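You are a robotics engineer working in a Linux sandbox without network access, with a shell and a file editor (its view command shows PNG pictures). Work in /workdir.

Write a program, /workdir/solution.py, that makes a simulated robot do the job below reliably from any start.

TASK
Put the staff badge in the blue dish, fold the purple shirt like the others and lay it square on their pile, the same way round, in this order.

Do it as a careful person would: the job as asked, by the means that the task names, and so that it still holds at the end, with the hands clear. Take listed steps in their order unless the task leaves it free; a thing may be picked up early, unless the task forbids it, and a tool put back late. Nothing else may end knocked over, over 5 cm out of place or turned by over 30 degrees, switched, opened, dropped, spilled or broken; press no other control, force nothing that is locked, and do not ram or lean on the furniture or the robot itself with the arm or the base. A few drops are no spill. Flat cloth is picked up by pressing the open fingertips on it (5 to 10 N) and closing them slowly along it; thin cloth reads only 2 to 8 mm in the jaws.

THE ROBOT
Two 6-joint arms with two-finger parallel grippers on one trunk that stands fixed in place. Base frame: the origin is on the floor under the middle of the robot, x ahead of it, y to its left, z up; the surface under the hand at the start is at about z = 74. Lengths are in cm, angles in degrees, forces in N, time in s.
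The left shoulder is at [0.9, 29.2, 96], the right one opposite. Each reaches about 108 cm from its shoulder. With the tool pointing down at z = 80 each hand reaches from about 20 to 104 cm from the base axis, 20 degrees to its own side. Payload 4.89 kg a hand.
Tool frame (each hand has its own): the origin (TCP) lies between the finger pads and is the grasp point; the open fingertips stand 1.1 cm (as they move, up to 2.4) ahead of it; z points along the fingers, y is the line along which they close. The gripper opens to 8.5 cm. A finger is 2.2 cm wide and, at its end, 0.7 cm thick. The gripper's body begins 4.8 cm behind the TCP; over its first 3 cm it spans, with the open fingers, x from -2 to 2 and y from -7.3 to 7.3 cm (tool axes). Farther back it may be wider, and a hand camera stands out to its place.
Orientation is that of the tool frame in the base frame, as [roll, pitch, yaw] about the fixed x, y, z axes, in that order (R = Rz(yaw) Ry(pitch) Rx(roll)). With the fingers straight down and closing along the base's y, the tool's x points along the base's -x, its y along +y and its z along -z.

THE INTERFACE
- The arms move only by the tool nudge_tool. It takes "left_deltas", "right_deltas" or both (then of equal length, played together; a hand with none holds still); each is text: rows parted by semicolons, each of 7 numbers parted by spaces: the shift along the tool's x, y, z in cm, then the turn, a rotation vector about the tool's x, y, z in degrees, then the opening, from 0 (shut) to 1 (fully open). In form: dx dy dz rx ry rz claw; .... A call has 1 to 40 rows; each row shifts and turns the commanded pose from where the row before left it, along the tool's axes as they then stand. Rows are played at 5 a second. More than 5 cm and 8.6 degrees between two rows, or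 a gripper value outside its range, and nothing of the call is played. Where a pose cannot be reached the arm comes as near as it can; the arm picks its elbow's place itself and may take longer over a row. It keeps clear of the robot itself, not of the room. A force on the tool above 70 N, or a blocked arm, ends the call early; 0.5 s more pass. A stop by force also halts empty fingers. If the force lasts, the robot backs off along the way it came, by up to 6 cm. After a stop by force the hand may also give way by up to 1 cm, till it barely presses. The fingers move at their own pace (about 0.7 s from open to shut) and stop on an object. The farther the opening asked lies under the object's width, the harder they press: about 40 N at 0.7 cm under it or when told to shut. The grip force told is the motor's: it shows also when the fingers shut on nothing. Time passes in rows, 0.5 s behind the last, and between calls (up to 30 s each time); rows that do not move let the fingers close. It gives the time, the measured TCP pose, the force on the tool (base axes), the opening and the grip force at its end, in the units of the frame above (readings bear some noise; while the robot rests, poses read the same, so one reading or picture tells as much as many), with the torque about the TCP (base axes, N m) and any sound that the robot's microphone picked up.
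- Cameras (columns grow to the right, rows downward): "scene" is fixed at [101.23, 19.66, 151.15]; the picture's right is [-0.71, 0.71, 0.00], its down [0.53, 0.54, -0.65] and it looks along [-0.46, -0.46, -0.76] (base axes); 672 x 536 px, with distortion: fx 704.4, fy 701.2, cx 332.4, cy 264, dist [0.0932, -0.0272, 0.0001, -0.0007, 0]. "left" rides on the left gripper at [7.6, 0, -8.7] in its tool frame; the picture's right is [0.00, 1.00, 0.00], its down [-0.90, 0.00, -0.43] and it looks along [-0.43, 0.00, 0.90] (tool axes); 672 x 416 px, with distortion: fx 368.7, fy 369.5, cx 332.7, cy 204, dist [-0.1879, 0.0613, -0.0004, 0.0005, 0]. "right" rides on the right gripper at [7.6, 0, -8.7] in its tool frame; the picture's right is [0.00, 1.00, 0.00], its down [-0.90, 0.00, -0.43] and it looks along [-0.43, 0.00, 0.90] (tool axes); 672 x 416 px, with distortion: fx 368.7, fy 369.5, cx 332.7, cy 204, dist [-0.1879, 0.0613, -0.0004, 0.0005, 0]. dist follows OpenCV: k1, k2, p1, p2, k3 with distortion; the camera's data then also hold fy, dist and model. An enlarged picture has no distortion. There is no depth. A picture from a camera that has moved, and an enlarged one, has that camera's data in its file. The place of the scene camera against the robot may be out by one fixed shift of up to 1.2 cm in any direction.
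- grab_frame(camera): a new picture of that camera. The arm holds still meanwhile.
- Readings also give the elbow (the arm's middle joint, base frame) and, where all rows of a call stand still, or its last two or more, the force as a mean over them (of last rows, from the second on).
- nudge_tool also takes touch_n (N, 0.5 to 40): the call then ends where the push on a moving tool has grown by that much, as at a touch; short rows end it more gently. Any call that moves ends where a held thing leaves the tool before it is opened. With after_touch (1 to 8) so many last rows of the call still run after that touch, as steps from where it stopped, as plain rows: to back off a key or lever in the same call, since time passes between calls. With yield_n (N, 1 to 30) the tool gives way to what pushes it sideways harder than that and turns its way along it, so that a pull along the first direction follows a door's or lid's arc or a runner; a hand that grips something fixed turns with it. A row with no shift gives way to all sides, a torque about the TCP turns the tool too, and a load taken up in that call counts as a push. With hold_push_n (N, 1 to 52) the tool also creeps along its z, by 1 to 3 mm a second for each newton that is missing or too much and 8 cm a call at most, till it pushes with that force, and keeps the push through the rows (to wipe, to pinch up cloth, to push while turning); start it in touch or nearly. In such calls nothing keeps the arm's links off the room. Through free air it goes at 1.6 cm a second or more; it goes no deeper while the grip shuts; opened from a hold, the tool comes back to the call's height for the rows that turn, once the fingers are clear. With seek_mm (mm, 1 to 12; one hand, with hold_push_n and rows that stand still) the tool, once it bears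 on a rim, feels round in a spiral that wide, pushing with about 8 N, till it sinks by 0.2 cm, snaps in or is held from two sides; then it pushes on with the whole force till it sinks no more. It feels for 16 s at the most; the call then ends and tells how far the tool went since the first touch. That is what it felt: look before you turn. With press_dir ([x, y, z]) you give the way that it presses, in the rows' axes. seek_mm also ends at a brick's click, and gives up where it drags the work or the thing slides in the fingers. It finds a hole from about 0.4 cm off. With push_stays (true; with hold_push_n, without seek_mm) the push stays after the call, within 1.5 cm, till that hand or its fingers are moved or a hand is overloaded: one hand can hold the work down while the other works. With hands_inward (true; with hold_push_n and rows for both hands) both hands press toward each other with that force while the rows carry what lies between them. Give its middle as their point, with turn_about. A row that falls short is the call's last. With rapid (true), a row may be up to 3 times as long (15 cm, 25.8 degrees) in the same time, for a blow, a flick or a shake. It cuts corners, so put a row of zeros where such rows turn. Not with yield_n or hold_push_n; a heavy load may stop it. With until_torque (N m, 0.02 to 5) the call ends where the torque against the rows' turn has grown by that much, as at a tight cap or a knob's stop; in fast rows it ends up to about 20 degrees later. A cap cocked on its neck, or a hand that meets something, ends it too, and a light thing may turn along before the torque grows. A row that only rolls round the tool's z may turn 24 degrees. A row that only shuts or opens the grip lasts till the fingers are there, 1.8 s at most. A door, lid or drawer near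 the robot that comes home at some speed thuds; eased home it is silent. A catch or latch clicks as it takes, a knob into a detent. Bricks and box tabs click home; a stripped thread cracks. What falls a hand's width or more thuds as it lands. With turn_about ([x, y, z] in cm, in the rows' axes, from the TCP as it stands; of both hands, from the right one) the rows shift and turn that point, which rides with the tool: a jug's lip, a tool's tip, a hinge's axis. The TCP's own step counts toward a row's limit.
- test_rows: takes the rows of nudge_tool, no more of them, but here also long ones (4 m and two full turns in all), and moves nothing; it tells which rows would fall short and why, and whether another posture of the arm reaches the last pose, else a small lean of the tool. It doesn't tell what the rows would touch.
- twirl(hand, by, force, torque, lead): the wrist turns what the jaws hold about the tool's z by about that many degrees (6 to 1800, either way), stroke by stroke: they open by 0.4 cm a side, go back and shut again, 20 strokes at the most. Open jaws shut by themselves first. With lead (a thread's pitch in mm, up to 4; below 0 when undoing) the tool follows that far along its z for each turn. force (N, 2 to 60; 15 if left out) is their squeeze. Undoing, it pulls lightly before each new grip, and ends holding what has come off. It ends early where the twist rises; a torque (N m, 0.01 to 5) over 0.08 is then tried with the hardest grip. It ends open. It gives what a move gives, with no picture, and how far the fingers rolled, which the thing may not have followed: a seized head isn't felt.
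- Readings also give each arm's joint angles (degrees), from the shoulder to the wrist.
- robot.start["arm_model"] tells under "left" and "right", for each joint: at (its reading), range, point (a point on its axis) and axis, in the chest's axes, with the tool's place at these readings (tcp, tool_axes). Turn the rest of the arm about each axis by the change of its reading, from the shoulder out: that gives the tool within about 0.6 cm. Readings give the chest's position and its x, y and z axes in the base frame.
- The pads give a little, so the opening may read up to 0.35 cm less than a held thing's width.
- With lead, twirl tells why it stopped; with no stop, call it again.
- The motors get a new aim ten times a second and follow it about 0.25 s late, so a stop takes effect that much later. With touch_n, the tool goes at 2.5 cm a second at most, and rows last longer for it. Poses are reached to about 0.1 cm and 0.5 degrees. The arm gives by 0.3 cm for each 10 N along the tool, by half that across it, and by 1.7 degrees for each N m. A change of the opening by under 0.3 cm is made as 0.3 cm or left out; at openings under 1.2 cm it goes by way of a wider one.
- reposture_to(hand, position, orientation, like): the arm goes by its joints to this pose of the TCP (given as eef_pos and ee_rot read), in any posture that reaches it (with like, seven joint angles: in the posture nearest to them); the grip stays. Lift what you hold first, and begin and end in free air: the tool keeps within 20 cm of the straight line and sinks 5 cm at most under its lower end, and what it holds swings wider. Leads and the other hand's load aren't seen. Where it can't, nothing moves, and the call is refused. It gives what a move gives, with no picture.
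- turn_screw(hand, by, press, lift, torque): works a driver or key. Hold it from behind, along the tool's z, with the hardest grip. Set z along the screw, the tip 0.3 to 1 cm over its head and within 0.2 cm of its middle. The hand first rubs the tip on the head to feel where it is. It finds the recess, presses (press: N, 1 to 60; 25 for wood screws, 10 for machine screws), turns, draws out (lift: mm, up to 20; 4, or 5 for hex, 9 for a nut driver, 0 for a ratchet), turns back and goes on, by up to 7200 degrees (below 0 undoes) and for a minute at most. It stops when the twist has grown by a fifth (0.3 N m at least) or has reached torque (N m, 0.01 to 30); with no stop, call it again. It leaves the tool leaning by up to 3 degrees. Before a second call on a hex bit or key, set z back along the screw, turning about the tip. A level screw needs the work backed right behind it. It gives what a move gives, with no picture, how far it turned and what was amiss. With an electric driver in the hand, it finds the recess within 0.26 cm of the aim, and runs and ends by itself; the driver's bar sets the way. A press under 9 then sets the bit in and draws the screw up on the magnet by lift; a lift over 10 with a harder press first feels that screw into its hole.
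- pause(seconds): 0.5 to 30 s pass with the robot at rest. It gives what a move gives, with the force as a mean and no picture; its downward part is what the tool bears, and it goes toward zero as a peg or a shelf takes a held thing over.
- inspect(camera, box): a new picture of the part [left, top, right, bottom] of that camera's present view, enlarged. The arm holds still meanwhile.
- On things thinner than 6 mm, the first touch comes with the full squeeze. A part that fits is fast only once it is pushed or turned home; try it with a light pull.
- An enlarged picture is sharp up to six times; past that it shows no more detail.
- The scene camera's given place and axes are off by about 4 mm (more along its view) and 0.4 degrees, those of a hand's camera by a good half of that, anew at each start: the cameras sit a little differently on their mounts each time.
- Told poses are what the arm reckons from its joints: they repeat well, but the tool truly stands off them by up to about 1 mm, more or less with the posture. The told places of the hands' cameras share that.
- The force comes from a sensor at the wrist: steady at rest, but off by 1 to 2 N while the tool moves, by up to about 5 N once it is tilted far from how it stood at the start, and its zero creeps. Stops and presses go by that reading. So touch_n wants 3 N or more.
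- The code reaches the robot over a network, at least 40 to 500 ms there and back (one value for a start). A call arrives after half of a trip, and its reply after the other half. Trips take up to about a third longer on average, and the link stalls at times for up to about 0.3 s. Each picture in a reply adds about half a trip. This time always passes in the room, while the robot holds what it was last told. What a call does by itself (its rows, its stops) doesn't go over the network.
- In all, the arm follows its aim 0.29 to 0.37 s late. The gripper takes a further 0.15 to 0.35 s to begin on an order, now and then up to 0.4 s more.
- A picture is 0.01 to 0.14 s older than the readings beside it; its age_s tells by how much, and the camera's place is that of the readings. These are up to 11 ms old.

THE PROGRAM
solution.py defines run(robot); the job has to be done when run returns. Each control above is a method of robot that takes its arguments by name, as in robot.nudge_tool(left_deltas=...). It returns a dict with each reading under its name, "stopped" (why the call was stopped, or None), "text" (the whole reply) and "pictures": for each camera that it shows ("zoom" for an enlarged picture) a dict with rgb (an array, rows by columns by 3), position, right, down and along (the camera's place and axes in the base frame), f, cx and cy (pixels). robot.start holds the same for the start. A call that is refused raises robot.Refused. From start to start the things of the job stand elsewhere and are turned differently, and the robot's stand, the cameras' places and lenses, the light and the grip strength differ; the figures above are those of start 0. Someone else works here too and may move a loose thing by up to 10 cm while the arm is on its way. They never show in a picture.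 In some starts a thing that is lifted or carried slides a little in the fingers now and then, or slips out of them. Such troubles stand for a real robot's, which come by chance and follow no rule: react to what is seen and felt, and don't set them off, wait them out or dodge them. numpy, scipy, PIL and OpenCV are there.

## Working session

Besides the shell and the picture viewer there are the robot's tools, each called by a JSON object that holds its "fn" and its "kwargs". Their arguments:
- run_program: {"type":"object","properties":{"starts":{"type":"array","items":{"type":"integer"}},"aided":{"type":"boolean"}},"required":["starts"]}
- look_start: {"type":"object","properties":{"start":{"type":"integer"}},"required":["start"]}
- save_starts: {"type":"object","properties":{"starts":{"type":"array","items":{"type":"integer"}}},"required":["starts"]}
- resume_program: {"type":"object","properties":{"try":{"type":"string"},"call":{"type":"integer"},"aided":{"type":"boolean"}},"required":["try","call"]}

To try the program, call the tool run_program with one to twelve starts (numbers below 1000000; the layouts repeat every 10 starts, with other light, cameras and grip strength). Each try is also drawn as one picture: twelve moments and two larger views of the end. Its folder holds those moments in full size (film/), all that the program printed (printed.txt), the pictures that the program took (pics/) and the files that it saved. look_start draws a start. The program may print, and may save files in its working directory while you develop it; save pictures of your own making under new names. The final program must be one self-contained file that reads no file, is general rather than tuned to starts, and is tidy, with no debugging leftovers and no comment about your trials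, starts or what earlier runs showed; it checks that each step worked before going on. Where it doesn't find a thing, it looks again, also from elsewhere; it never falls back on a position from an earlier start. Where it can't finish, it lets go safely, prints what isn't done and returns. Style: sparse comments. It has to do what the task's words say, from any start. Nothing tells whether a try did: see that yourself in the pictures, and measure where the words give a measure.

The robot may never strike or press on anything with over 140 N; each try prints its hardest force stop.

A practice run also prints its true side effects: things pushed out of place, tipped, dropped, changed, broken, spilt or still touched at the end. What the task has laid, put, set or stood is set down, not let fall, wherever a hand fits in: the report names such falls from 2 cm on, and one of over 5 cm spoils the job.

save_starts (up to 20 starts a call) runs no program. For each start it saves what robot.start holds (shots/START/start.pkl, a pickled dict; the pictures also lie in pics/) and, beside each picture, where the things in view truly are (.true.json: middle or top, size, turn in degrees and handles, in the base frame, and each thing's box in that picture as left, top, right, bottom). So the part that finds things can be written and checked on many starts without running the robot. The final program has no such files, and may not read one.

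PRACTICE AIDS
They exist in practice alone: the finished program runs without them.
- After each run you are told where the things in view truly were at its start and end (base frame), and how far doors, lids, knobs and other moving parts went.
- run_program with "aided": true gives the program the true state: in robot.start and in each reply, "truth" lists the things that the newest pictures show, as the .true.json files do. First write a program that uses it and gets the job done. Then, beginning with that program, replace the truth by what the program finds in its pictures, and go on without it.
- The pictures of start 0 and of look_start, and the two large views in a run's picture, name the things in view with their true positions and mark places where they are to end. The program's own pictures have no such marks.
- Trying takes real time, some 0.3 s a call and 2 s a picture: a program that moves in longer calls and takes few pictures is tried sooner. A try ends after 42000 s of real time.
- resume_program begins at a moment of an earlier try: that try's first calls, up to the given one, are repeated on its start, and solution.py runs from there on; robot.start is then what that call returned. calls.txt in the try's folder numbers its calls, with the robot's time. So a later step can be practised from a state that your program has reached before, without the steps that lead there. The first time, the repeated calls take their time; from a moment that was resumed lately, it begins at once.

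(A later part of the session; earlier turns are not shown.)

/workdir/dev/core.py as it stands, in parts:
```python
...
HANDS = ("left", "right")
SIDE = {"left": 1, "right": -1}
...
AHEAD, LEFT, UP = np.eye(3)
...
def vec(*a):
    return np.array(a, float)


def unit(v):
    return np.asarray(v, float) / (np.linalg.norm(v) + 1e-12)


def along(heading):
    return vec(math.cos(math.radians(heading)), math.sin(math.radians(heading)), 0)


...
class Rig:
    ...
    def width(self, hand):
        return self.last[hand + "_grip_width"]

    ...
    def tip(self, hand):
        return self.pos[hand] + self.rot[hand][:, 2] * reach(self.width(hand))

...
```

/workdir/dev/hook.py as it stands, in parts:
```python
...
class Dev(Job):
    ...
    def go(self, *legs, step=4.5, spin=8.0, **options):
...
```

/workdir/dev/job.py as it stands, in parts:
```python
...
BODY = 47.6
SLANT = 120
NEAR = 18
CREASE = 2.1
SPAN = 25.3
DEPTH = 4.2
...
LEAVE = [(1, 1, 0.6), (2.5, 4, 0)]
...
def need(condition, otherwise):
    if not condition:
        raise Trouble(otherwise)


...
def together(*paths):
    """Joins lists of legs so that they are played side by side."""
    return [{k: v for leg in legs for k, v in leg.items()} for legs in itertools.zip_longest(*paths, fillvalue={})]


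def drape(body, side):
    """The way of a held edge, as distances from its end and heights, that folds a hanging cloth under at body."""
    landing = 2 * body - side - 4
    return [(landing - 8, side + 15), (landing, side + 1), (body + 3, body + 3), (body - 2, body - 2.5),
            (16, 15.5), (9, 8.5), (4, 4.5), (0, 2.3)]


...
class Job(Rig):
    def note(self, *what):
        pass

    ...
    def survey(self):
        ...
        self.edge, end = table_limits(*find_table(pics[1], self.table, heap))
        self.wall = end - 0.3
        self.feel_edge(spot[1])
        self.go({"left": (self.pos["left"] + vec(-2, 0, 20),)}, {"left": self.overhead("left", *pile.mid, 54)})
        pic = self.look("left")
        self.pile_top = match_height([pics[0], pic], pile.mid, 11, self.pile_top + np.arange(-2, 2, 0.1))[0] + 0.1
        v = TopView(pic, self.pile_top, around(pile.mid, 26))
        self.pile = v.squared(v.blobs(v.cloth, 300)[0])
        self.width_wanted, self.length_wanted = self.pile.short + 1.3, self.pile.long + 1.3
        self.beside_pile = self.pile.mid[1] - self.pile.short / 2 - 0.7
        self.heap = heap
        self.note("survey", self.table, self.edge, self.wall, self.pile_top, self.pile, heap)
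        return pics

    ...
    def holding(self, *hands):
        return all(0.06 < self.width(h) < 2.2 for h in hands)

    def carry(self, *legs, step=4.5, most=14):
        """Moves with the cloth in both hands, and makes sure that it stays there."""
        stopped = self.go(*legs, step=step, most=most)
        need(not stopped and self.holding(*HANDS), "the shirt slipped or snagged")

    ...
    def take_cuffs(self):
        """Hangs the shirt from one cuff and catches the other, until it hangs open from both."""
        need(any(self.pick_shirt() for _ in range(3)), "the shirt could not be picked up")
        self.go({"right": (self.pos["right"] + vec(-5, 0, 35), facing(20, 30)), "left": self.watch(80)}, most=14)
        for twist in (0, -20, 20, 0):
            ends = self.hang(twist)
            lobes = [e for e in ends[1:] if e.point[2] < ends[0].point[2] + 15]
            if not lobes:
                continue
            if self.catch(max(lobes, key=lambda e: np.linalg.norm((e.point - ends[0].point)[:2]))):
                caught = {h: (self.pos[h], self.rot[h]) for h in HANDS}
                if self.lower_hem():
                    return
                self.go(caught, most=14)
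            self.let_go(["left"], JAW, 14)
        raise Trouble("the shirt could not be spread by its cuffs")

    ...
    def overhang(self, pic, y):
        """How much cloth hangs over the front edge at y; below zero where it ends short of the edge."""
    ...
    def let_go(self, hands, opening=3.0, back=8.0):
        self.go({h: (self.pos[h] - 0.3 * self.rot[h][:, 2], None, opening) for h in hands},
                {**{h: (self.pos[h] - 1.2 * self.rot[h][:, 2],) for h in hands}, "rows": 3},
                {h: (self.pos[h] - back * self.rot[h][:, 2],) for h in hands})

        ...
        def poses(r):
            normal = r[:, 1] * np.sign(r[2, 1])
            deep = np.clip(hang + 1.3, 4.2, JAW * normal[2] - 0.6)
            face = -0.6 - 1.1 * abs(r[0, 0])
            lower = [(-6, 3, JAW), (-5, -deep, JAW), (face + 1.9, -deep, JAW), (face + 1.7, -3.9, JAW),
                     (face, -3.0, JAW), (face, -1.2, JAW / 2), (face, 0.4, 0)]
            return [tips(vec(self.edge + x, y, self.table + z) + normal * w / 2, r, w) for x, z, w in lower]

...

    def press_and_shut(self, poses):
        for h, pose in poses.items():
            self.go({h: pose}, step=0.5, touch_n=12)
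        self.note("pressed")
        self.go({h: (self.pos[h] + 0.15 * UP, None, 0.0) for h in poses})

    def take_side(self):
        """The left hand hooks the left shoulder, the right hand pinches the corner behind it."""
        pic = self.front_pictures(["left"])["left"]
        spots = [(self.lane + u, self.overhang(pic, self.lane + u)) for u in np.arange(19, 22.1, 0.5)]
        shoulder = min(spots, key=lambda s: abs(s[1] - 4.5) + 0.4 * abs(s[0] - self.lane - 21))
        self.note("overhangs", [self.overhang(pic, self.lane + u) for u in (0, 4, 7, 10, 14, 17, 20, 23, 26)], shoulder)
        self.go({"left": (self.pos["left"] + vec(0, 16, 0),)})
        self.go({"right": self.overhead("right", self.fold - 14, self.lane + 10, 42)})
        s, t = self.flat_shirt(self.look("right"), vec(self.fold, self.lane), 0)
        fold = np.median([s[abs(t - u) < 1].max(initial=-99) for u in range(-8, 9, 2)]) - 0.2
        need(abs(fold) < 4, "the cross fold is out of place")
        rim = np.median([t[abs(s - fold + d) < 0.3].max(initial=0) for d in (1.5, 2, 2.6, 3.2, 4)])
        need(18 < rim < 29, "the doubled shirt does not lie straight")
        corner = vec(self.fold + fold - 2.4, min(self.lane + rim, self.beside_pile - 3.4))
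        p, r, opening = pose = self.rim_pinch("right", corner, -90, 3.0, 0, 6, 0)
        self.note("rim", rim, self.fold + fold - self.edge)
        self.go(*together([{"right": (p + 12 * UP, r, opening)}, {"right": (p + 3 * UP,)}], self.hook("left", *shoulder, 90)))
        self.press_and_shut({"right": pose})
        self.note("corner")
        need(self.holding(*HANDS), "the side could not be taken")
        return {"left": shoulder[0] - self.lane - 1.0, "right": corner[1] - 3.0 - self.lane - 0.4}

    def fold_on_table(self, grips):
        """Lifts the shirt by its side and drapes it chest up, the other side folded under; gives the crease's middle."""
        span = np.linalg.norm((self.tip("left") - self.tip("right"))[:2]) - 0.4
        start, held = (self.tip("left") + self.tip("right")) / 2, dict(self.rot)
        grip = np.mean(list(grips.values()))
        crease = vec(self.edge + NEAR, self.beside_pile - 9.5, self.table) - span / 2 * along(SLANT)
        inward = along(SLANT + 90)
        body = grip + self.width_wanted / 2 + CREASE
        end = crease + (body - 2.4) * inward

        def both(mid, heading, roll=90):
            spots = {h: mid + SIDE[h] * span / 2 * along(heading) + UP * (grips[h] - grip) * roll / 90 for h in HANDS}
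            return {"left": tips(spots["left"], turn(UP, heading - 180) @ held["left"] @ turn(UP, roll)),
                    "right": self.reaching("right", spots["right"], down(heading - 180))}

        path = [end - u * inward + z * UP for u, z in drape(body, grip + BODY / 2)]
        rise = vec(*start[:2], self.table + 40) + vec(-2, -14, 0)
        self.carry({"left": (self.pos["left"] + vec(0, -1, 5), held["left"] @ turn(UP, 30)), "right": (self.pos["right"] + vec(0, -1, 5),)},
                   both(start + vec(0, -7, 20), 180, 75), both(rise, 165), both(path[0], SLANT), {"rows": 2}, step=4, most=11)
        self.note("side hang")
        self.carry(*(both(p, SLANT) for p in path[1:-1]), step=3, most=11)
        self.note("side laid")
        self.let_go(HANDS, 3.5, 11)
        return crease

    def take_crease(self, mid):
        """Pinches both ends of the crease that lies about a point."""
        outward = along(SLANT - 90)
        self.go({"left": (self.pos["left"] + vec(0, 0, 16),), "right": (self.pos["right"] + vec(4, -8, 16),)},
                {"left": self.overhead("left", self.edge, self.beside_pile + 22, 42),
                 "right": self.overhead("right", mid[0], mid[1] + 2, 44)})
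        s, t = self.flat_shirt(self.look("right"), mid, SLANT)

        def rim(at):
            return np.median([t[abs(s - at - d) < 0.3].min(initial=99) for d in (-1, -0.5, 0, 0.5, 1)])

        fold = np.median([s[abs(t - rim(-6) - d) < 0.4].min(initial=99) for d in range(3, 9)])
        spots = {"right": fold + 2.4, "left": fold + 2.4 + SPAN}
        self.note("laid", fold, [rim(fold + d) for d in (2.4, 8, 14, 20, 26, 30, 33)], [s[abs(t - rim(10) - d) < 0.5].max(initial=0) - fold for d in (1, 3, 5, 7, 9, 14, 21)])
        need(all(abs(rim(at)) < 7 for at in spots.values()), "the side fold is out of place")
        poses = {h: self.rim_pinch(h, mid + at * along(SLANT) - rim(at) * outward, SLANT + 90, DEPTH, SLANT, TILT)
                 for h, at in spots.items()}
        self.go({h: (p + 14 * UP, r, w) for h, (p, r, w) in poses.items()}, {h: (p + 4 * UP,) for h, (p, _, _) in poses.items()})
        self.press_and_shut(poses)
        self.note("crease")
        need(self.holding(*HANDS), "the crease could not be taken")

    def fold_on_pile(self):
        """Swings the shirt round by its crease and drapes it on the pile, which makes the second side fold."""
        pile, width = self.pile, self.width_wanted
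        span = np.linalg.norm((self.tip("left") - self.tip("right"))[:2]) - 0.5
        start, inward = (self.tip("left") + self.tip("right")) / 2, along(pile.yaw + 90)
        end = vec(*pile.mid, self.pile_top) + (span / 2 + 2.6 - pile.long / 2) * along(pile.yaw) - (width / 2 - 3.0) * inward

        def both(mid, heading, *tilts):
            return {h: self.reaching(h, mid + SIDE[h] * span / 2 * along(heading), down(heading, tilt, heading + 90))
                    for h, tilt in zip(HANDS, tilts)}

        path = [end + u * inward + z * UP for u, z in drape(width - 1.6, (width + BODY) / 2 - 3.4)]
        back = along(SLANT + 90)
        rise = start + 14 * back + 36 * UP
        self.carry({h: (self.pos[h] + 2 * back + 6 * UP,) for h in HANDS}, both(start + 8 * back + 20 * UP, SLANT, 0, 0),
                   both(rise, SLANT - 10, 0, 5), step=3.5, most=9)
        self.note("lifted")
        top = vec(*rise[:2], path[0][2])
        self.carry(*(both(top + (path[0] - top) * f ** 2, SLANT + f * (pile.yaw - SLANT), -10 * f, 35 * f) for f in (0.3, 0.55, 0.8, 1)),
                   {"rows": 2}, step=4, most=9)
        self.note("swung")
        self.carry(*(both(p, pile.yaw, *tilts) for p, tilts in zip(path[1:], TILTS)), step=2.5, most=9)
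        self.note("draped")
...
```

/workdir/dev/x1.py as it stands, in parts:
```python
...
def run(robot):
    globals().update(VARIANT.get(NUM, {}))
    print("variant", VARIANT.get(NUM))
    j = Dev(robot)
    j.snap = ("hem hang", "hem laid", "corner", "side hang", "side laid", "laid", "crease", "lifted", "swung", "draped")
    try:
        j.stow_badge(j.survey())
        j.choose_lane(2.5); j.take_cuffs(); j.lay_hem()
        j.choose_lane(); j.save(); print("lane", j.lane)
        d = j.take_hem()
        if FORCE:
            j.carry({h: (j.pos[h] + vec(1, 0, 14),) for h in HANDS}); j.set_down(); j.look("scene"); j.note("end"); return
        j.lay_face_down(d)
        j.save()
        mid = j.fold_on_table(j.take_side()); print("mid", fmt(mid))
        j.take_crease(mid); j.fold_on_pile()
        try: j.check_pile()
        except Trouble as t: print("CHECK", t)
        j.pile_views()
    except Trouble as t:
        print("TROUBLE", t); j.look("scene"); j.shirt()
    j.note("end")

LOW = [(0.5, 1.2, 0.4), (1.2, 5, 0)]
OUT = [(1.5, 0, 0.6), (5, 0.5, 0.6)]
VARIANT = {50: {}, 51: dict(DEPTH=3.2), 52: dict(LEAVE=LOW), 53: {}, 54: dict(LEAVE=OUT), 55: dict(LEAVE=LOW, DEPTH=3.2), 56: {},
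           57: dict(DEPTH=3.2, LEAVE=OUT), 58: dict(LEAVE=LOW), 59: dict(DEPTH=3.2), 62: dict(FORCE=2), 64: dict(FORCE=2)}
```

View /workdir/tmp/m1.png

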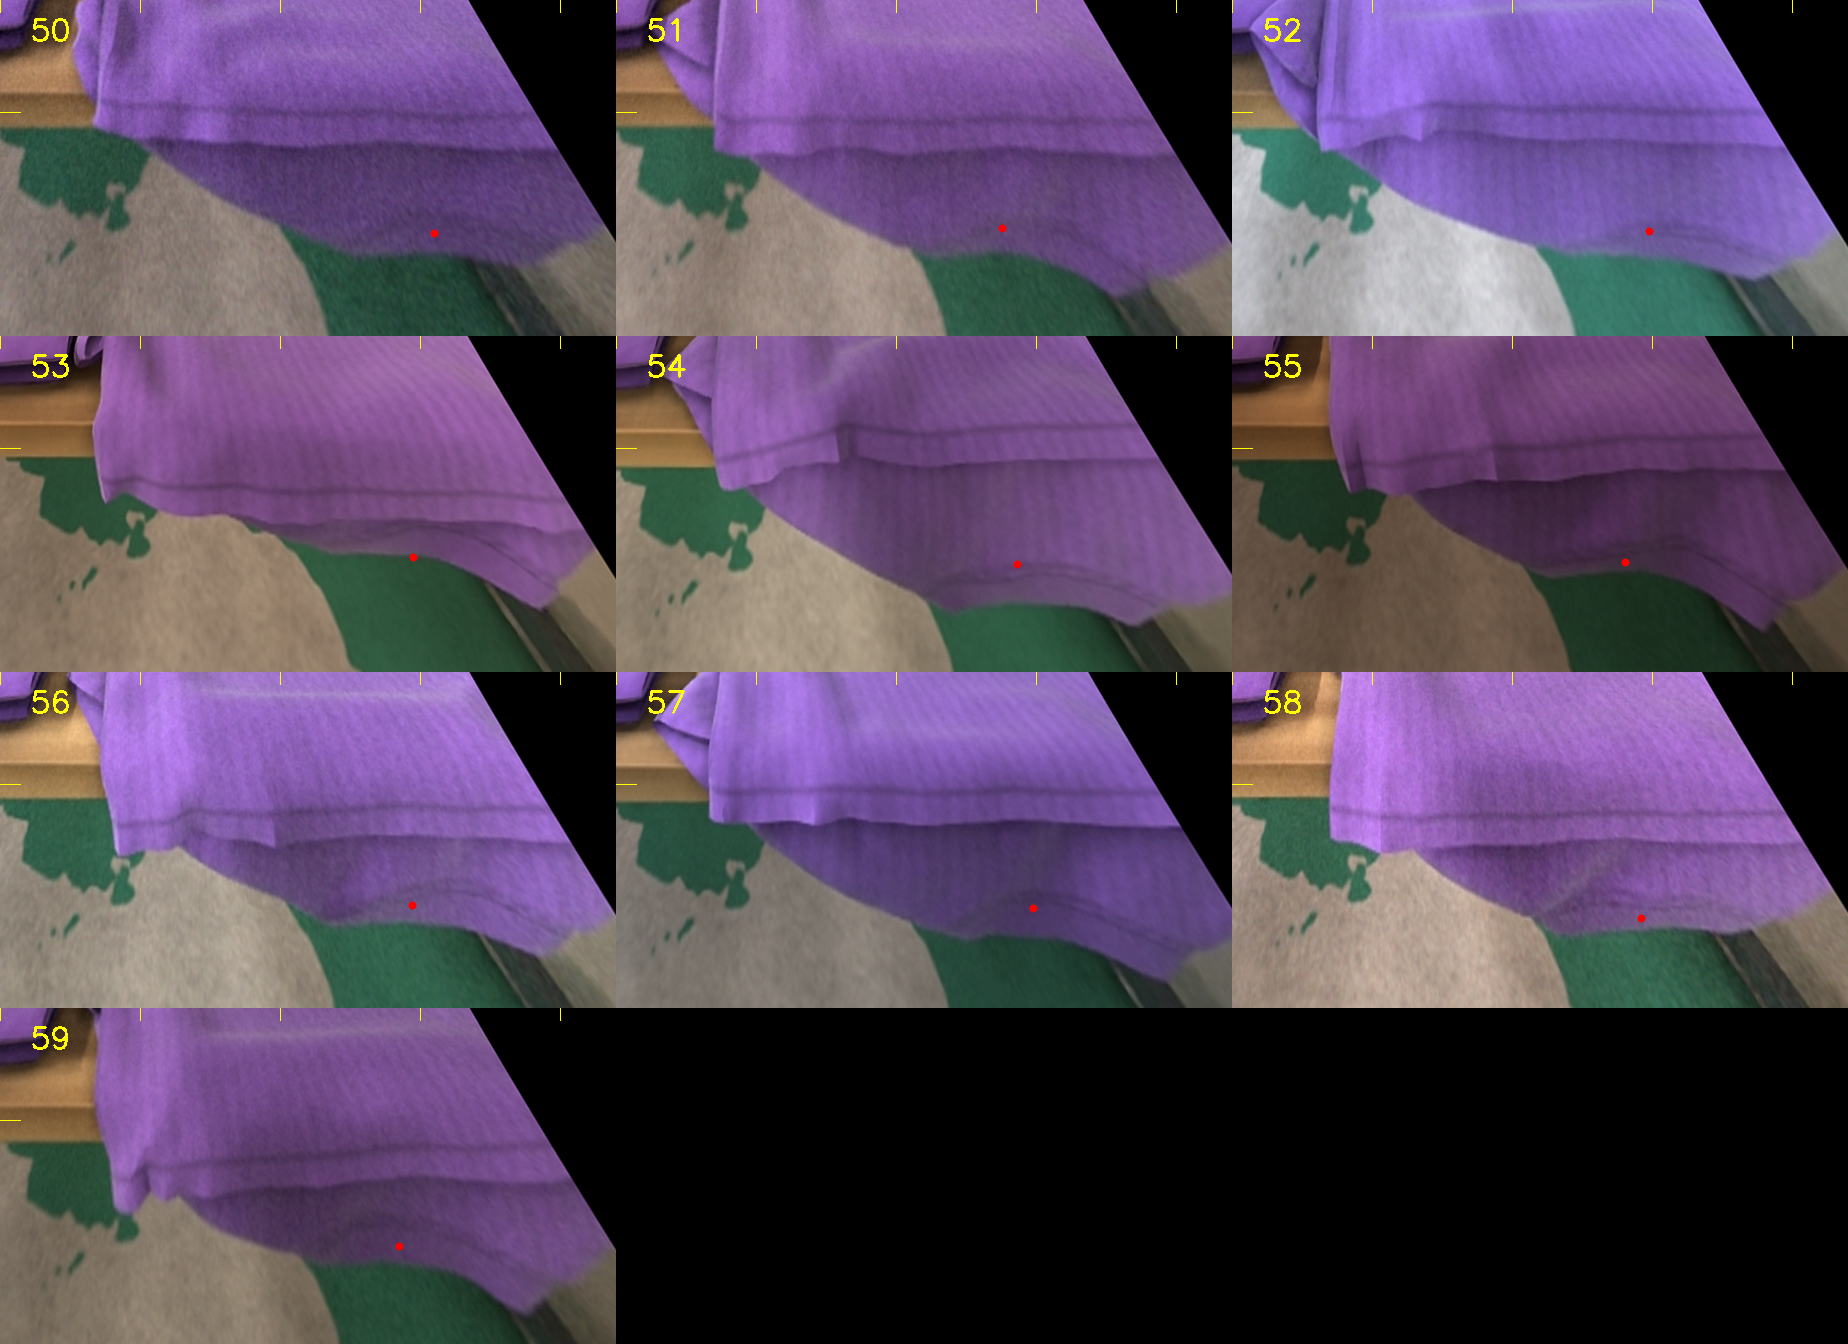

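View /workdir/tmp/m.png

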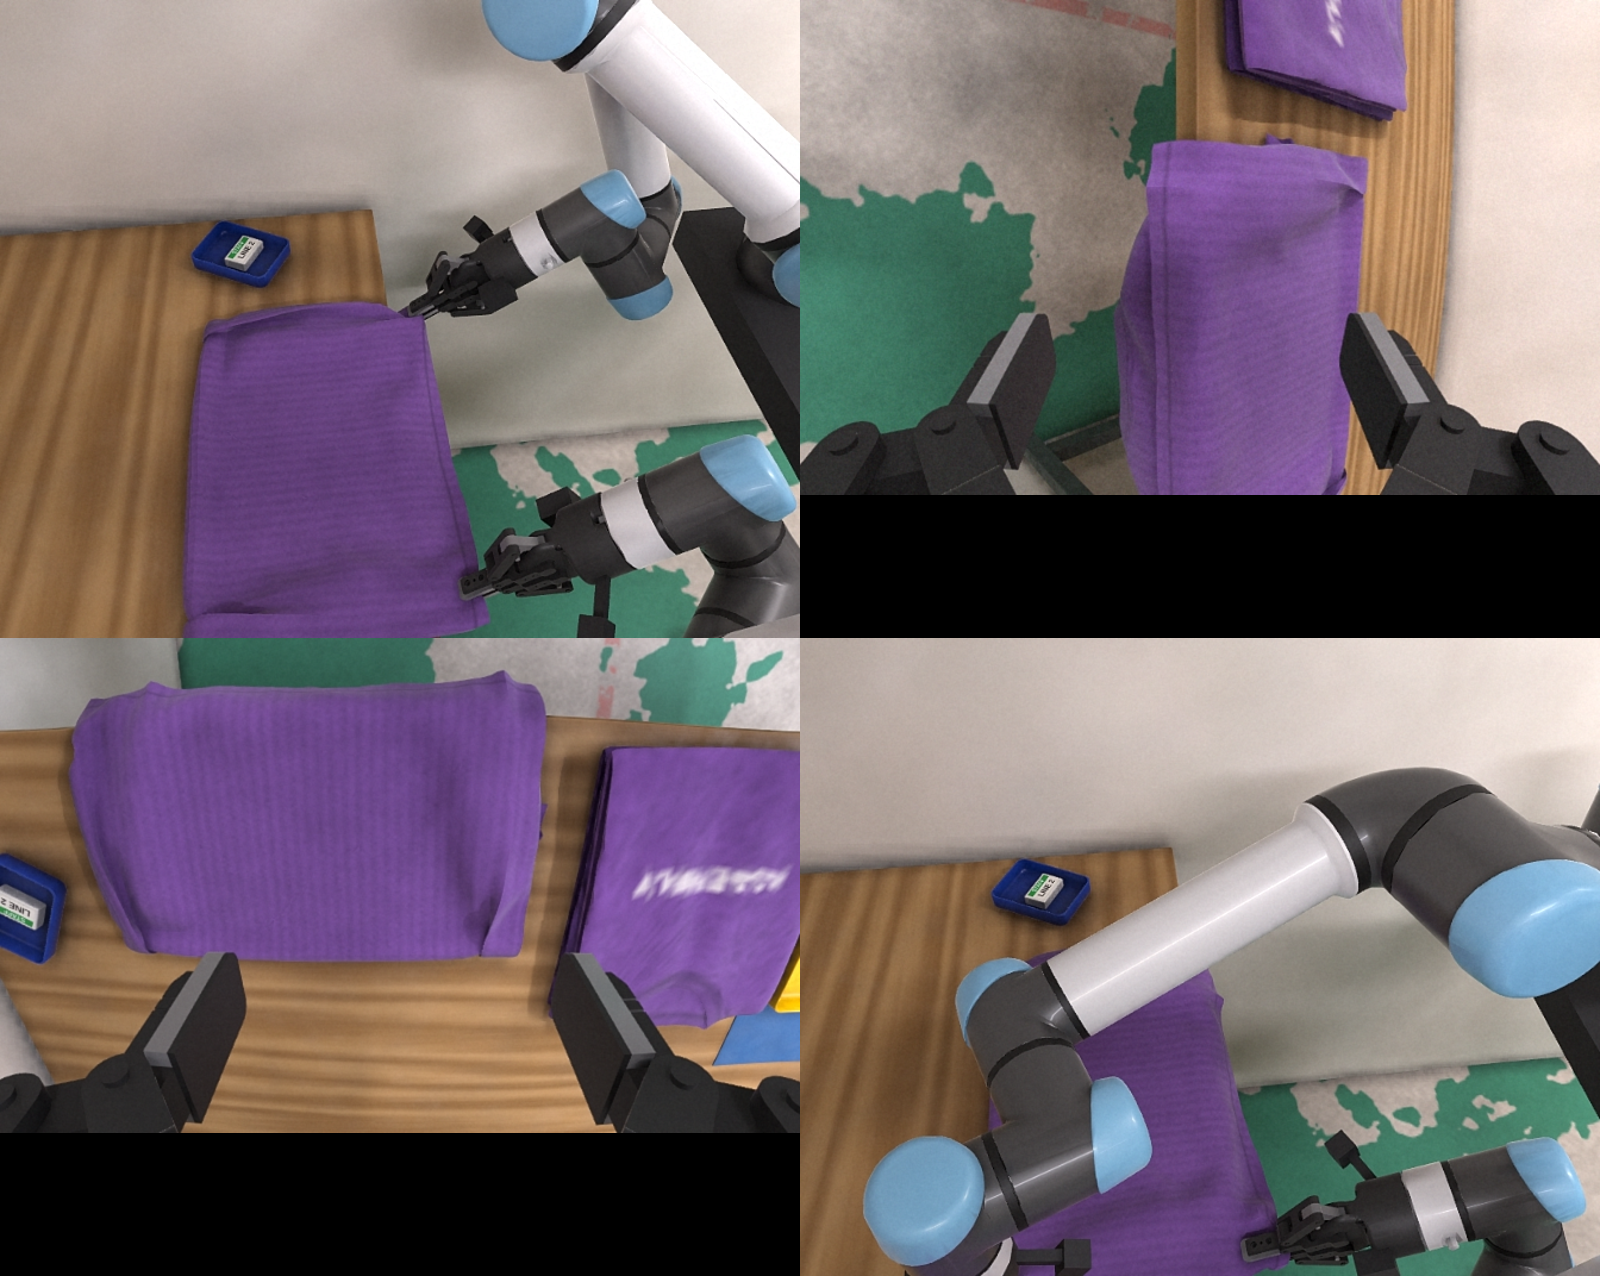

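```bash
cd /workdir/dev; cp job.py job_v021.py; grep -h "SLOW\|STOP" ../runs/021_start*/printed.txt | sort | uniq | sort -k3 -n | tail -8
python3 - <<'E'
import re
s=open('job.py').read()
def rep(a,b):
    global s
    assert s.count(a)==1,(s.count(a),a)
    s=s.replace(a,b)
rep("CREASE = 2.1\n","CREASE = 5.1\nPIN = 1.0\nSHEAR = 0.0\nSKEW = 1.65\n")
rep('''    def press_and_shut(self, poses):
        for h, pose in poses.items():
            self.go({h: pose}, step=0.5, touch_n=12)
        self.note("pressed")
        self.go({h: (self.pos[h] + 0.15 * UP, None, 0.0) for h in poses})
''','''    def press(self, poses):
        for h, pose in poses.items():
            self.go({h: pose}, step=0.5, touch_n=12)
        self.note("pressed")
''')
rep('''        spots = [(self.lane + u, self.overhang(pic, self.lane + u)) for u in np.arange(19, 22.1, 0.5)]
        shoulder = min(spots, key=lambda s: abs(s[1] - 4.5) + 0.4 * abs(s[0] - self.lane - 21))
        self.note("overhangs", [self.overhang(pic, self.lane + u) for u in (0, 4, 7, 10, 14, 17, 20, 23, 26)], shoulder)
''','''        # The shoulder slopes up behind the hem; it is hooked where enough of it still hangs over.
        out = np.clip(min(u + (self.overhang(pic, self.lane + u) - 4.5) / 0.6 for u in range(13, 18)), 16, 21)
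        self.note("overhangs", [self.overhang(pic, self.lane + u) for u in (0, 4, 7, 10, 14, 17, 20, 23, 26)], out)
''')
rep('''        self.go(*together([{"right": (p + 12 * UP, r, opening)}, {"right": (p + 3 * UP,)}], self.hook("left", *shoulder, 90)))
        self.press_and_shut({"right": pose})
        self.note("corner")
        need(self.holding(*HANDS), "the side could not be taken")
        return {"left": shoulder[0] - self.lane - 1.0, "right": corner[1] - 3.0 - self.lane - 0.4}
''','''        for out in (out, out - 2):
            hook = self.hook("left", self.lane + out, self.overhang(pic, self.lane + out), 90)
            self.go(*together([{"right": (p + 12 * UP, r, opening)}, {"right": (p + 3 * UP,)}], hook))
            self.note("hooked")
            if self.width("left") > 0.32:
                break
            self.let_go(["left"], 6.0)
        self.press({"right": pose})
        self.go({"right": (self.pos["right"] + 0.15 * UP, None, 0.0)})
        self.note("corner")
        need(self.holding(*HANDS), "the side could not be taken")
        return {"left": out - SKEW, "right": corner[1] - 3.4 - self.lane}
''')
rep('''        def both(mid, heading, roll=90):
            spots = {h: mid + SIDE[h] * span / 2 * along(heading) + UP * (grips[h] - grip) * roll / 90 for h in HANDS}
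''','''        def both(mid, heading, roll=90, pull=UP):
            spots = {h: mid + SIDE[h] * span / 2 * along(heading) + pull * (grips[h] - grip) * roll / 90 for h in HANDS}
''')
rep('''        self.carry(*(both(p, SLANT) for p in path[1:-1]), step=3, most=11)
''','''        self.carry(*(both(p, SLANT) for p in path[1:4]), *(both(p, SLANT, 90, unit(p - crease)) for p in path[4:-1]), step=3, most=11)
''')
rep('''        need(all(abs(rim(at)) < 7''','''        self.note("cross", [s[abs(t - rim(-6) - d) < 0.4].min(initial=99) for d in (3, 6, 10, 14, 18, 22)])
        need(all(abs(rim(at)) < 7''')
rep('''        self.press_and_shut(poses)
        self.note("crease")
''','''        self.press(poses)
        # The hands follow their outer fingers, so that the inner ones keep all the layers pinned.
        self.go({h: (self.pos[h] + 0.15 * UP - PIN * poses[h][2] / 2 * outward, None, 0.0) for h in HANDS} | {"rows": 6}, {"rows": 2})
        self.note("crease")
''')
rep('''        end = vec(*pile.mid, self.pile_top) + (span / 2 + 2.6 - pile.long / 2) * along(pile.yaw) - (width / 2 - 3.0) * inward
''','''        held = (DEPTH - 1) / 2 + 0.8 * PIN * (DEPTH + 1) / 2 + 0.2
        end = vec(*pile.mid, self.pile_top) + (span / 2 + 2.5 - pile.long / 2) * along(pile.yaw) - (width / 2 - held) * inward
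''')
rep('''        path = [end + u * inward + z * UP for u, z in drape(width - 1.6, (width + BODY) / 2 - 3.4)]
''','''        path = [end + u * inward + z * UP + SHEAR * min(1, (z - 2) / 22) * along(pile.yaw)
                for u, z in drape(width - held + 0.9, (width + BODY) / 2 - held - 1.0)]
''')
rep('''        self.carry({h: (self.pos[h] + 2 * back + 6 * UP,) for h in HANDS}, both(''','''        self.carry({h: (self.pos[h] + 2 * back + 6 * UP,) for h in HANDS}, step=3.5)
        self.note("raised")
        self.carry(both(''')
rep("self.pile.short + 1.3, self.pile.long + 1.3","self.pile.short + 0.8, self.pile.long + 1.2")
rep("for twist in (0, -20, 20, 0):","for twist in (0, -20, -35, 15, -20):")
open('job.py','w').write(s)
x=open('x1.py').read()
x=x[:x.index("LOW =")]+'''LOW = [(0.5, 1.2, 0.4), (1.2, 5, 0)]
OUT = [(1.5, 0, 0.6), (5, 0.5, 0.6)]
B = dict(DEPTH=3.2); C = dict(PIN=0.5, DEPTH=4.6); S = dict(SHEAR=1.5); O = dict(LEAVE=OUT)
VARIANT = {60: {}, 61: B | S, 63: S | O, 65: C | O, 66: B | O, 67: C | S, 68: S, 69: B, 70: C | S | O, 72: O, 74: C, 78: B | S | O}
'''
x=x.replace('j.snap = ("hem hang", "hem laid", "corner", "side hang", "side laid", "laid", "crease", "lifted", "swung", "draped")','j.snap = ("hem laid", "corner", "side hang", "side laid", "laid", "raised", "lifted", "swung")')
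open('x1.py','w').write(x)
E
cat core.py vis.py job.py hook.py x1.py > ../solution.py; cat chk5.py; python3 chk5.py 2>&1 | grep -v "^#" | tail -50
```

```text
import sys, glob, numpy as np, io, contextlib
from fake import Fake
G={}; exec(open('/workdir/solution.py').read(),G); globals().update({k:v for k,v in G.items() if k!='load'})
show=[int(a) for a in sys.argv[1:] if a[0]!='-']
for num in (show or list(G['VARIANT'])):
    n=num%10; G['NUM']=num
    f=Fake(n); o=f.off
    class T(Dev):
        check=True
        def survey(s):
            s.table=74; s.edge=59.9+o[0]; s.wall=-58.5+o[1]; s.pile_top=77.2; s.pile=Box(vec(78.95,28.9)+o,35.1,27.25,1.4,.9); s.heap=vec(84.8,-19.6)+o
            s.width_wanted, s.length_wanted = s.pile.short + 1.3, s.pile.long + 1.3
            s.beside_pile = s.pile.mid[1] - s.pile.short / 2 - 0.7
            s.go({h:s.lookout(h) for h in HANDS}); f.floor=3.4; return [1]
        def pick_shirt(s):
            f.floor=.3
            s.go({"right": (s.pos["right"] + vec(0, 6, 6),)},{"right": s.overhead("right", s.heap[0] - 3, max(s.heap[1] + 8, s.wall + 26))})
            s.go({"left": s.watch(30)})
            return s.pinch({"right": (vec(77.5,-9.5)+o, down())})
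        def hem_corners(s,hands):
            Dev.hem_corners(s,hands); s.k=getattr(s,'k',0)+1
            return {h:(s.lane+SIDE[h]*20,4.5 if s.k>1 else 7.5) for h in hands}
        def save(s): pass
        def flat_shirt(s,pic,origin,heading):
            if heading==0: S,T=np.meshgrid(np.arange(-26,.3,.25),np.arange(-24,24.3,.25))
            else: S,T=np.meshgrid(np.arange(-14.4,21,.25),np.arange(0,30,.25))
            return S.ravel(),T.ravel()
        def overhang(s,*a): return 4.5
        def note(s,*a):
            Dev.note(s,*a); print('      q', *(fmt(posture(h,s.pos[h],s.rot[h])[0]) +' z'+fmt(s.rot[h][:,2]*10)+' y'+fmt(s.rot[h][:,1]*10) for h in HANDS))
    b,d=f.things['staff badge'],f.things['dish']
    B=Box(vec(*b['centre'][:2]),5.6,3.4,b['yaw'],1); D=Box(vec(*d['top'][:2]),12,9,(d['yaw']+180)%180-90,1)
    def fb(pic,z,box,plain=False):
        if abs(z-75.3)<.01: return B._replace(mid=D.mid,yaw=D.yaw+90)
        return B if z<76 else None
    G['find_badge']=fb; G['find_dish']=lambda *a:D
    G['hanging_ends']=lambda *a:[End(vec(64,-15,100),5,-80),End(vec(74,-4,107),5,(-68,-92)[n%2])]
    class SV(SideView):
        def __init__(s,pic,spot,heading=None,heights=(60,175)):
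            SideView.__init__(s,pic,spot,heading,heights)
            if heights[1]-heights[0]<5: s.cloth[:]=True
    G['SideView']=SV
    G['Dev']=T
    buf=io.StringIO()
    with contextlib.redirect_stdout(buf): G['run'](f)
    L=buf.getvalue().split('\n')
    print(num,round(f.t),); print('\n'.join(l for l in L if 'WARN' in l or 'TROUBLE' in l))
    if show: print('\n'.join(l[:170] for l in L[-44:]))
60 147
TROUBLE the side could not be taken
61 150
TROUBLE the side could not be taken
63 150
TROUBLE the side could not be taken
65 149
TROUBLE the side could not be taken
66 147
    WARN #33 right row 20/21 m -0.7 (70.1 -59.3 135.4) (-29.7 -0.3 86.5 140.8 82.1 -5.6) spare 22.2 right -61.2
    WARN #36 right row 8/23 m -0.9 (77.1 -58.5 111.9) (-25.0 16.0 103.5 174.4 85.9 -2.9) spare 31.0 right -61.4
    WARN #39 right row 13/14 m -0.8 (43.1 -39.8 92.2) (-11.1 -3.9 161.4 202.2 99.8 -98.2) spare 68.1 right -44.3
    WARN #48 right row 11/12 m -0.8 (43.1 -39.8 92.2) (-11.1 -3.9 161.4 202.2 99.8 -98.2) spare 68.1 right -44.3
    WARN #59 right row 5/6 m -1.3 (51.2 -44.4 81.8) (-37.2 50.3 156.4 255.4 60.3 -113.5) spare 64.7 right -61.8
TROUBLE the side could not be taken
67 150
TROUBLE the side could not be taken
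68 149
    WARN #33 right row 20/21 m -0.7 (70.1 -59.3 135.4) (-29.7 -0.3 86.5 140.8 82.1 -5.6) spare 22.2 right -61.2
    WARN #36 right row 8/23 m -0.9 (77.1 -58.5 111.9) (-25.0 16.0 103.5 174.4 85.9 -2.9) spare 31.0 right -61.4
    WARN #39 right row 13/14 m -0.8 (43.1 -39.8 92.2) (-11.1 -3.9 161.4 202.2 99.8 -98.2) spare 68.1 right -44.3
    WARN #48 right row 11/12 m -0.8 (43.1 -39.8 92.2) (-11.1 -3.9 161.4 202.2 99.8 -98.2) spare 68.1 right -44.3
    WARN #59 right row 5/6 m -1.3 (51.2 -44.4 81.8) (-37.2 50.3 156.4 255.4 60.3 -113.5) spare 64.7 right -61.8
TROUBLE the side could not be taken
69 151
TROUBLE the side could not be taken
70 147
TROUBLE the side could not be taken
72 147
TROUBLE the side could not be taken
74 149
TROUBLE the side could not be taken
78 149
    WARN #33 right row 20/21 m -0.7 (70.1 -59.3 135.4) (-29.7 -0.3 86.5 140.8 82.1 -5.6) spare 22.2 right -61.2
    WARN #36 right row 8/23 m -0.9 (77.1 -58.5 111.9) (-25.0 16.0 103.5 174.4 85.9 -2.9) spare 31.0 right -61.4
    WARN #39 right row 13/14 m -0.8 (43.1 -39.8 92.2) (-11.1 -3.9 161.4 202.2 99.8 -98.2) spare 68.1 right -44.3
    WARN #48 right row 11/12 m -0.8 (43.1 -39.8 92.2) (-11.1 -3.9 161.4 202.2 99.8 -98.2) spare 68.1 right -44.3
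    WARN #59 right row 5/6 m -1.3 (51.2 -44.4 81.8) (-37.2 50.3 156.4 255.4 60.3 -113.5) spare 64.7 right -61.8
TROUBLE the side could not be taken
```

```bash
cd /workdir/dev; python3 - <<'E'
s=open('job.py').read()
a=s.index("        for out in (out, out - 2):"); b=s.index('        self.press({"right": pose})')
s=s[:a]+'''        self.go(*together([{"right": (p + 12 * UP, r, opening)}, {"right": (p + 3 * UP,)}], hook()))
        self.note("hooked")
        if self.width("left") < 0.32:
            self.let_go(["left"], 6.0)
            out -= 2
            self.go(*hook())
'''+s[b:]
s=s.replace('''        """The left hand hooks the left shoulder, the right hand pinches the corner behind it."""
''','''        """The left hand hooks the left shoulder, the right hand pinches the corner behind it."""
        def hook():
            return self.hook("left", self.lane + out, self.overhang(pic, self.lane + out), 90)

''')
open('job.py','w').write(s)
E
grep -n "0\.3" fake.py; sed -i 's/def overhang(s,\*a): return 4.5/def overhang(s,pic,y): return max(4,7.3-0.6*(y-s.lane-14))/; s/s.pile.short + 1.3, s.pile.long + 1.3/s.pile.short + .8, s.pile.long + 1.2/' chk5.py
cat core.py vis.py job.py hook.py x1.py > ../solution.py; python3 chk5.py 2>&1 | grep -v "^#" | grep -vE "#(33|36|39|48|59) " | tail -50
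```

```text
12:        s.st = dict(s.start); s.t = 0; s.floor = 0.3
60 222
    WARN #81 right row 4/17 m -1.4 (65.1 -40.9 108.3) (-12.0 11.8 85.7 97.4 90.0 48.0) spare 21.7 right -51.9
61 225
    WARN #82 right row 4/17 m -1.4 (65.1 -40.9 108.3) (-12.0 11.8 85.7 97.4 90.0 48.0) spare 21.7 right -51.9
63 224
    WARN #102 near row 2/3 (1.7 w2 jaw)
65 224
    WARN #81 right row 4/17 m -1.4 (65.1 -40.9 108.3) (-12.0 11.8 85.7 97.4 90.0 48.0) spare 21.7 right -51.9
66 222
67 225

68 223
69 226

70 222
    WARN #81 right row 4/17 m -1.4 (65.1 -40.9 108.3) (-12.0 11.8 85.7 97.4 90.0 48.0) spare 21.7 right -51.9
72 222

74 224

78 223
```

```bash
cd /workdir/dev; sed -i 's/"right": (self.pos\["right"\] + vec(4, -8, 16),)/"right": (self.pos["right"] + vec(5, -3, 16),)/' job.py; cat core.py vis.py job.py hook.py x1.py > ../solution.py; python3 chk5.py 2>&1 | grep -v "^#" | grep -vE "#(33|36|39|48|59) " | tr '\n' ' '; python3 chk5.py 72 | tail -32 | cut -c1-150; grep -h "WARN\|SHORT" ../runs/021_start*/printed.txt | cut -c1-120
```

```text
60 222  61 225  63 224     WARN #102 near row 2/3 (1.7 w2 jaw) 65 224  66 222 67 225  68 223 69 226  70 222  72 222  74 223  78 223       q (35.5 66.6 102.5 235.0 123.1 103.7) z(9.4 -0.0 -3.4) y(-3.4 -0.0 -9.4) (25.0 74.7 24.7 110.6 101.7 24.6) z(2.6 -1.0 -9.6) y(0.3 9.9 -1.0)
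#70 t144 r1 pressed || l (64.3 -0.3 74.4) w0.30 F(0.0 0.0 0.0) | r (88.3 5.2 74.3) w4.02 F(0.0 0.0 0.0)
      q (37.3 67.0 100.0 232.4 124.7 104.6) z(9.4 -0.0 -3.4) y(-3.4 -0.0 -9.4) (25.0 76.5 25.5 113.2 101.7 24.6) z(2.6 -1.0 -9.6) y(0.3 9.9 -1.0)
#71 t146 r1 corner || l (64.3 -0.3 74.4) w0.30 F(0.0 0.0 0.0) | r (88.3 5.2 74.3) w0.30 F(0.0 0.0 0.0)
      q (37.3 67.0 100.0 232.4 124.7 104.6) z(9.4 -0.0 -3.4) y(-3.4 -0.0 -9.4) (25.0 76.4 25.5 113.0 101.7 24.6) z(2.6 -1.0 -9.6) y(0.3 9.9 -1.0)
#75 t153 r1 side hang || l (70.5 -7.1 127.8) w0.30 F(0.0 0.0 0.0) | r (82.6 -28.0 132.5) w0.30 F(0.0 0.0 0.0)
      q (14.6 19.7 82.1 164.4 48.0 -19.1) z(4.7 -8.1 -3.4) y(8.7 5.0 -0.0) (-1.2 34.2 22.3 80.0 85.3 59.8) z(4.0 0.7 -9.1) y(7.9 4.9 3.8)
#79 t162 r1 side laid || l (58.9 -13.8 78.2) w0.30 F(0.0 0.0 0.0) | r (66.9 -37.1 78.8) w0.30 F(0.0 0.0 0.0)
      q (25.6 61.8 104.0 231.9 57.9 -13.2) z(4.7 -8.1 -3.4) y(8.7 5.0 -0.0) (-8.0 30.3 103.7 134.0 90.0 52.0) z(-0.0 -0.0 -10.0) y(8.7 5.0 -0.0)
mid (89.0 -10.4 74.0)
#83 t168 r1 laid -14.4 (0.0 0.0 0.0 0.0 0.0 0.0 0.0) (35.2 35.2 35.2 35.2 35.2 35.2 35.2) || l (58.3 31.6 106.1) w8.50 F(0.0 0.0 0.0) | r (80.6 -8.4 1
      q (-3.2 4.8 95.2 98.9 90.1 -3.2) z(-0.2 0.0 -10.0) y(0.0 10.0 0.0) (14.8 50.8 23.5 74.3 90.0 14.8) z(0.0 -0.0 -10.0) y(0.0 10.0 -0.0)
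#84 t168 r1 cross (-14.4 -14.4 -14.4 -14.4 -14.4 -14.4) || l (58.3 31.6 106.1) w8.50 F(0.0 0.0 0.0) | r (80.6 -8.4 108.2) w8.50 F(0.0 0.0 0.0)
      q (-3.2 4.8 95.2 98.9 90.1 -3.2) z(-0.2 0.0 -10.0) y(0.0 10.0 0.0) (14.8 50.8 23.5 74.3 90.0 14.8) z(0.0 -0.0 -10.0) y(0.0 10.0 -0.0)
#87 t178 r1 pressed || l (80.9 0.3 74.2) w5.25 F(0.0 0.0 0.0) | r (93.6 -21.6 73.9) w5.25 F(0.0 0.0 0.0)
      q (18.3 67.2 39.7 101.6 84.0 138.0) z(-1.2 -0.7 -9.9) y(-8.6 -5.0 1.4) (5.3 75.0 24.8 98.4 92.5 -114.6) z(-0.2 -0.5 -10.0) y(-8.7 -5.0 0.4)
#88 t181 r1 crease || l (78.6 -1.0 74.0) w0.30 F(0.0 0.0 0.0) | r (91.3 -22.9 73.7) w0.30 F(0.0 0.0 0.0)
      q (19.6 64.4 45.2 104.4 83.9 139.3) z(-1.2 -0.7 -9.9) y(-8.6 -5.0 1.4) (4.6 68.5 37.9 105.1 92.5 -115.3) z(-0.2 -0.5 -10.0) y(-8.7 -5.0 0.4)
#89 t182 r1 raised || l (76.9 -2.0 80.0) w0.30 F(0.0 0.0 0.0) | r (89.6 -23.9 79.7) w0.30 F(0.0 0.0 0.0)
      q (20.6 59.1 46.6 100.6 83.8 140.3) z(-1.2 -0.7 -9.9) y(-8.6 -5.0 1.4) (4.0 61.3 43.3 103.4 92.5 -115.9) z(-0.2 -0.5 -10.0) y(-8.7 -5.0 0.4)
#92 t186 r1 lifted || l (68.6 -7.3 109.8) w0.30 F(0.0 0.0 0.0) | r (77.1 -30.6 109.8) w0.30 F(0.0 0.0 0.0)
      q (28.6 46.9 26.2 73.1 90.0 138.6) z(-0.0 -0.0 -10.0) y(-9.4 -3.4 0.0) (-1.0 35.0 45.7 76.0 91.8 -110.9) z(-0.8 -0.3 -10.0) y(-9.4 -3.4 0.9)
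#96 t193 r1 swung || l (93.8 19.2 125.1) w0.30 F(0.0 0.0 0.0) | r (69.0 18.6 125.1) w0.30 F(0.0 0.0 0.0)
      q (1.0 43.9 24.6 101.6 72.7 4.7) z(5.2 -3.1 -8.0) y(1.1 9.5 -2.9) (25.1 43.1 24.4 89.3 56.5 29.0) z(0.5 6.3 -7.7) y(-0.7 7.8 6.3)
#101 t203 r1 draped || l (94.0 14.0 79.5) w0.30 F(0.0 0.0 0.0) | r (69.2 13.4 79.5) w0.30 F(0.0 0.0 0.0)
      q (17.1 73.2 26.9 107.7 118.1 21.2) z(2.5 4.2 -8.7) y(-1.6 9.1 3.9) (17.1 55.4 82.2 158.7 37.9 26.1) z(-0.2 8.2 -5.7) y(-0.1 5.7 8.2)
#105 t210 r1 top ((81.6 22.4) 32.9 25.7 -1.2 0.7) ((81.3 20.4) 34.1 22.3 -5.0 0.7) ((84.0 23.9) 35.1 27.2 1.4 0.9) || l (76.6 23.9 115.5) w8.50 F(0.0 
      q (3.7 39.4 31.5 65.5 89.7 3.6) z(-0.9 0.0 -10.0) y(0.0 10.0 -0.0) (1.7 12.2 89.9 102.1 90.0 1.7) z(0.0 -0.0 -10.0) y(0.0 10.0 -0.0)
    final None
#110 t222 r1 end || l (54.9 25.6 87.4) w8.50 F(0.0 0.0 0.0) | r (58.0 -25.0 103.9) w8.50 F(0.0 0.0 0.0)
      q (20.4 46.4 136.3 249.7 126.4 -81.8) z(9.0 3.0 -3.2) y(3.3 0.0 9.4) (3.9 6.6 96.7 103.3 90.0 3.9) z(-0.0 -0.0 -10.0) y(0.0 10.0 -0.0)

    WARN #0 right row 0/8 m -3.7 (50.3 -45.6 113.6) (-22.3 -9.5 99.9 90.9 89.8 -22.4) spare 29.0 right -54.2
    WARN #0 right row 0/8 m -3.2 (58.7 -43.8 112.3) (-16.7 2.1 90.9 93.8 89.8 -16.6) spare 24.4 right -53.7
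    WARN #0 right row 0/9 m -6.0 (58.5 -47.5 108.1) (-20.8 2.9 96.3 99.6 89.7 -20.8) spare 27.1 right -56.5
    SHORT #50 right (43.2 -39.0 92.3) (44.4 -39.1 92.5)
    WARN #43 right row 20/21 m -0.7 (70.2 -59.3 135.4) (-29.6 -0.2 86.3 140.7 82.1 -5.6) spare 22.0 right -61.3
    WARN #49 right row 12/13 m -0.8 (43.2 -39.8 92.3) (-11.0 -3.9 161.3 202.0 99.8 -98.2) spare 68.0 right -44.3
    SHORT #50 right (43.2 -39.8 92.3) (44.6 -39.7 92.6)
    WARN #0 right row 0/10 m -4.1 (43.8 -47.9 105.4) (-29.5 -17.8 118.0 100.6 89.8 -29.6) spare 39.5 right -54.6
    WARN #49 right row 12/13 m -0.7 (43.2 -39.6 92.2) (-10.5 -3.6 161.2 202.1 100.2 -97.8) spare 68.0 right -44.2
    SHORT #50 right (43.2 -39.6 92.2) (44.9 -39.7 92.6)
    WARN #60 right row 5/6 m -4.0 (48.7 -43.6 81.8) (-39.7 56.1 160.6 264.6 58.5 -115.7) spare 67.6 right -64.5
    SHORT #61 left (48.7 -4.9 81.9) (51.5 -4.8 79.9)
    SHORT #61 right (48.7 -43.6 81.8) (52.7 -43.6 78.9)
    WARN #0 right row 0/9 m -3.5 (48.2 -45.8 109.1) (-23.7 -12.2 108.5 96.8 89.8 -23.7) spare 33.9 right -54.0
    SHORT #51 right (43.2 -38.6 92.2) (44.3 -38.9 92.5)
    SHORT #84 right (43.2 -38.9 92.3) (44.7 -39.1 92.4)
```

```bash
cd /workdir/dev; python3 - <<'E'
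s=open('job.py').read()
a='''        span = np.linalg.norm((self.tip("left") - self.tip("right"))[:2]) - 0.4
'''
assert a in s
s=s.replace(a,'''        span = (self.tip("right") - self.tip("left"))[0] - 0.3
''')
open('job.py','w').write(s)
E
cat core.py vis.py job.py hook.py x1.py > ../solution.py; python3 chk5.py 2>&1 | grep -v "^#" | grep -vE "#(33|36|39|48|59) " | tr '\n' ' '
```

```text
60 222  61 225  63 224     WARN #84 left row 14/18 m -1.0 (81.4 -9.0 90.3) (23.7 77.0 0.0 75.1 83.0 143.4) spare -0.7 right 9.7     WARN #102 near row 2/3 (1.7 w2 jaw) 65 224  66 222 67 225  68 223 69 226  70 222  72 222  74 223  78 223 
```

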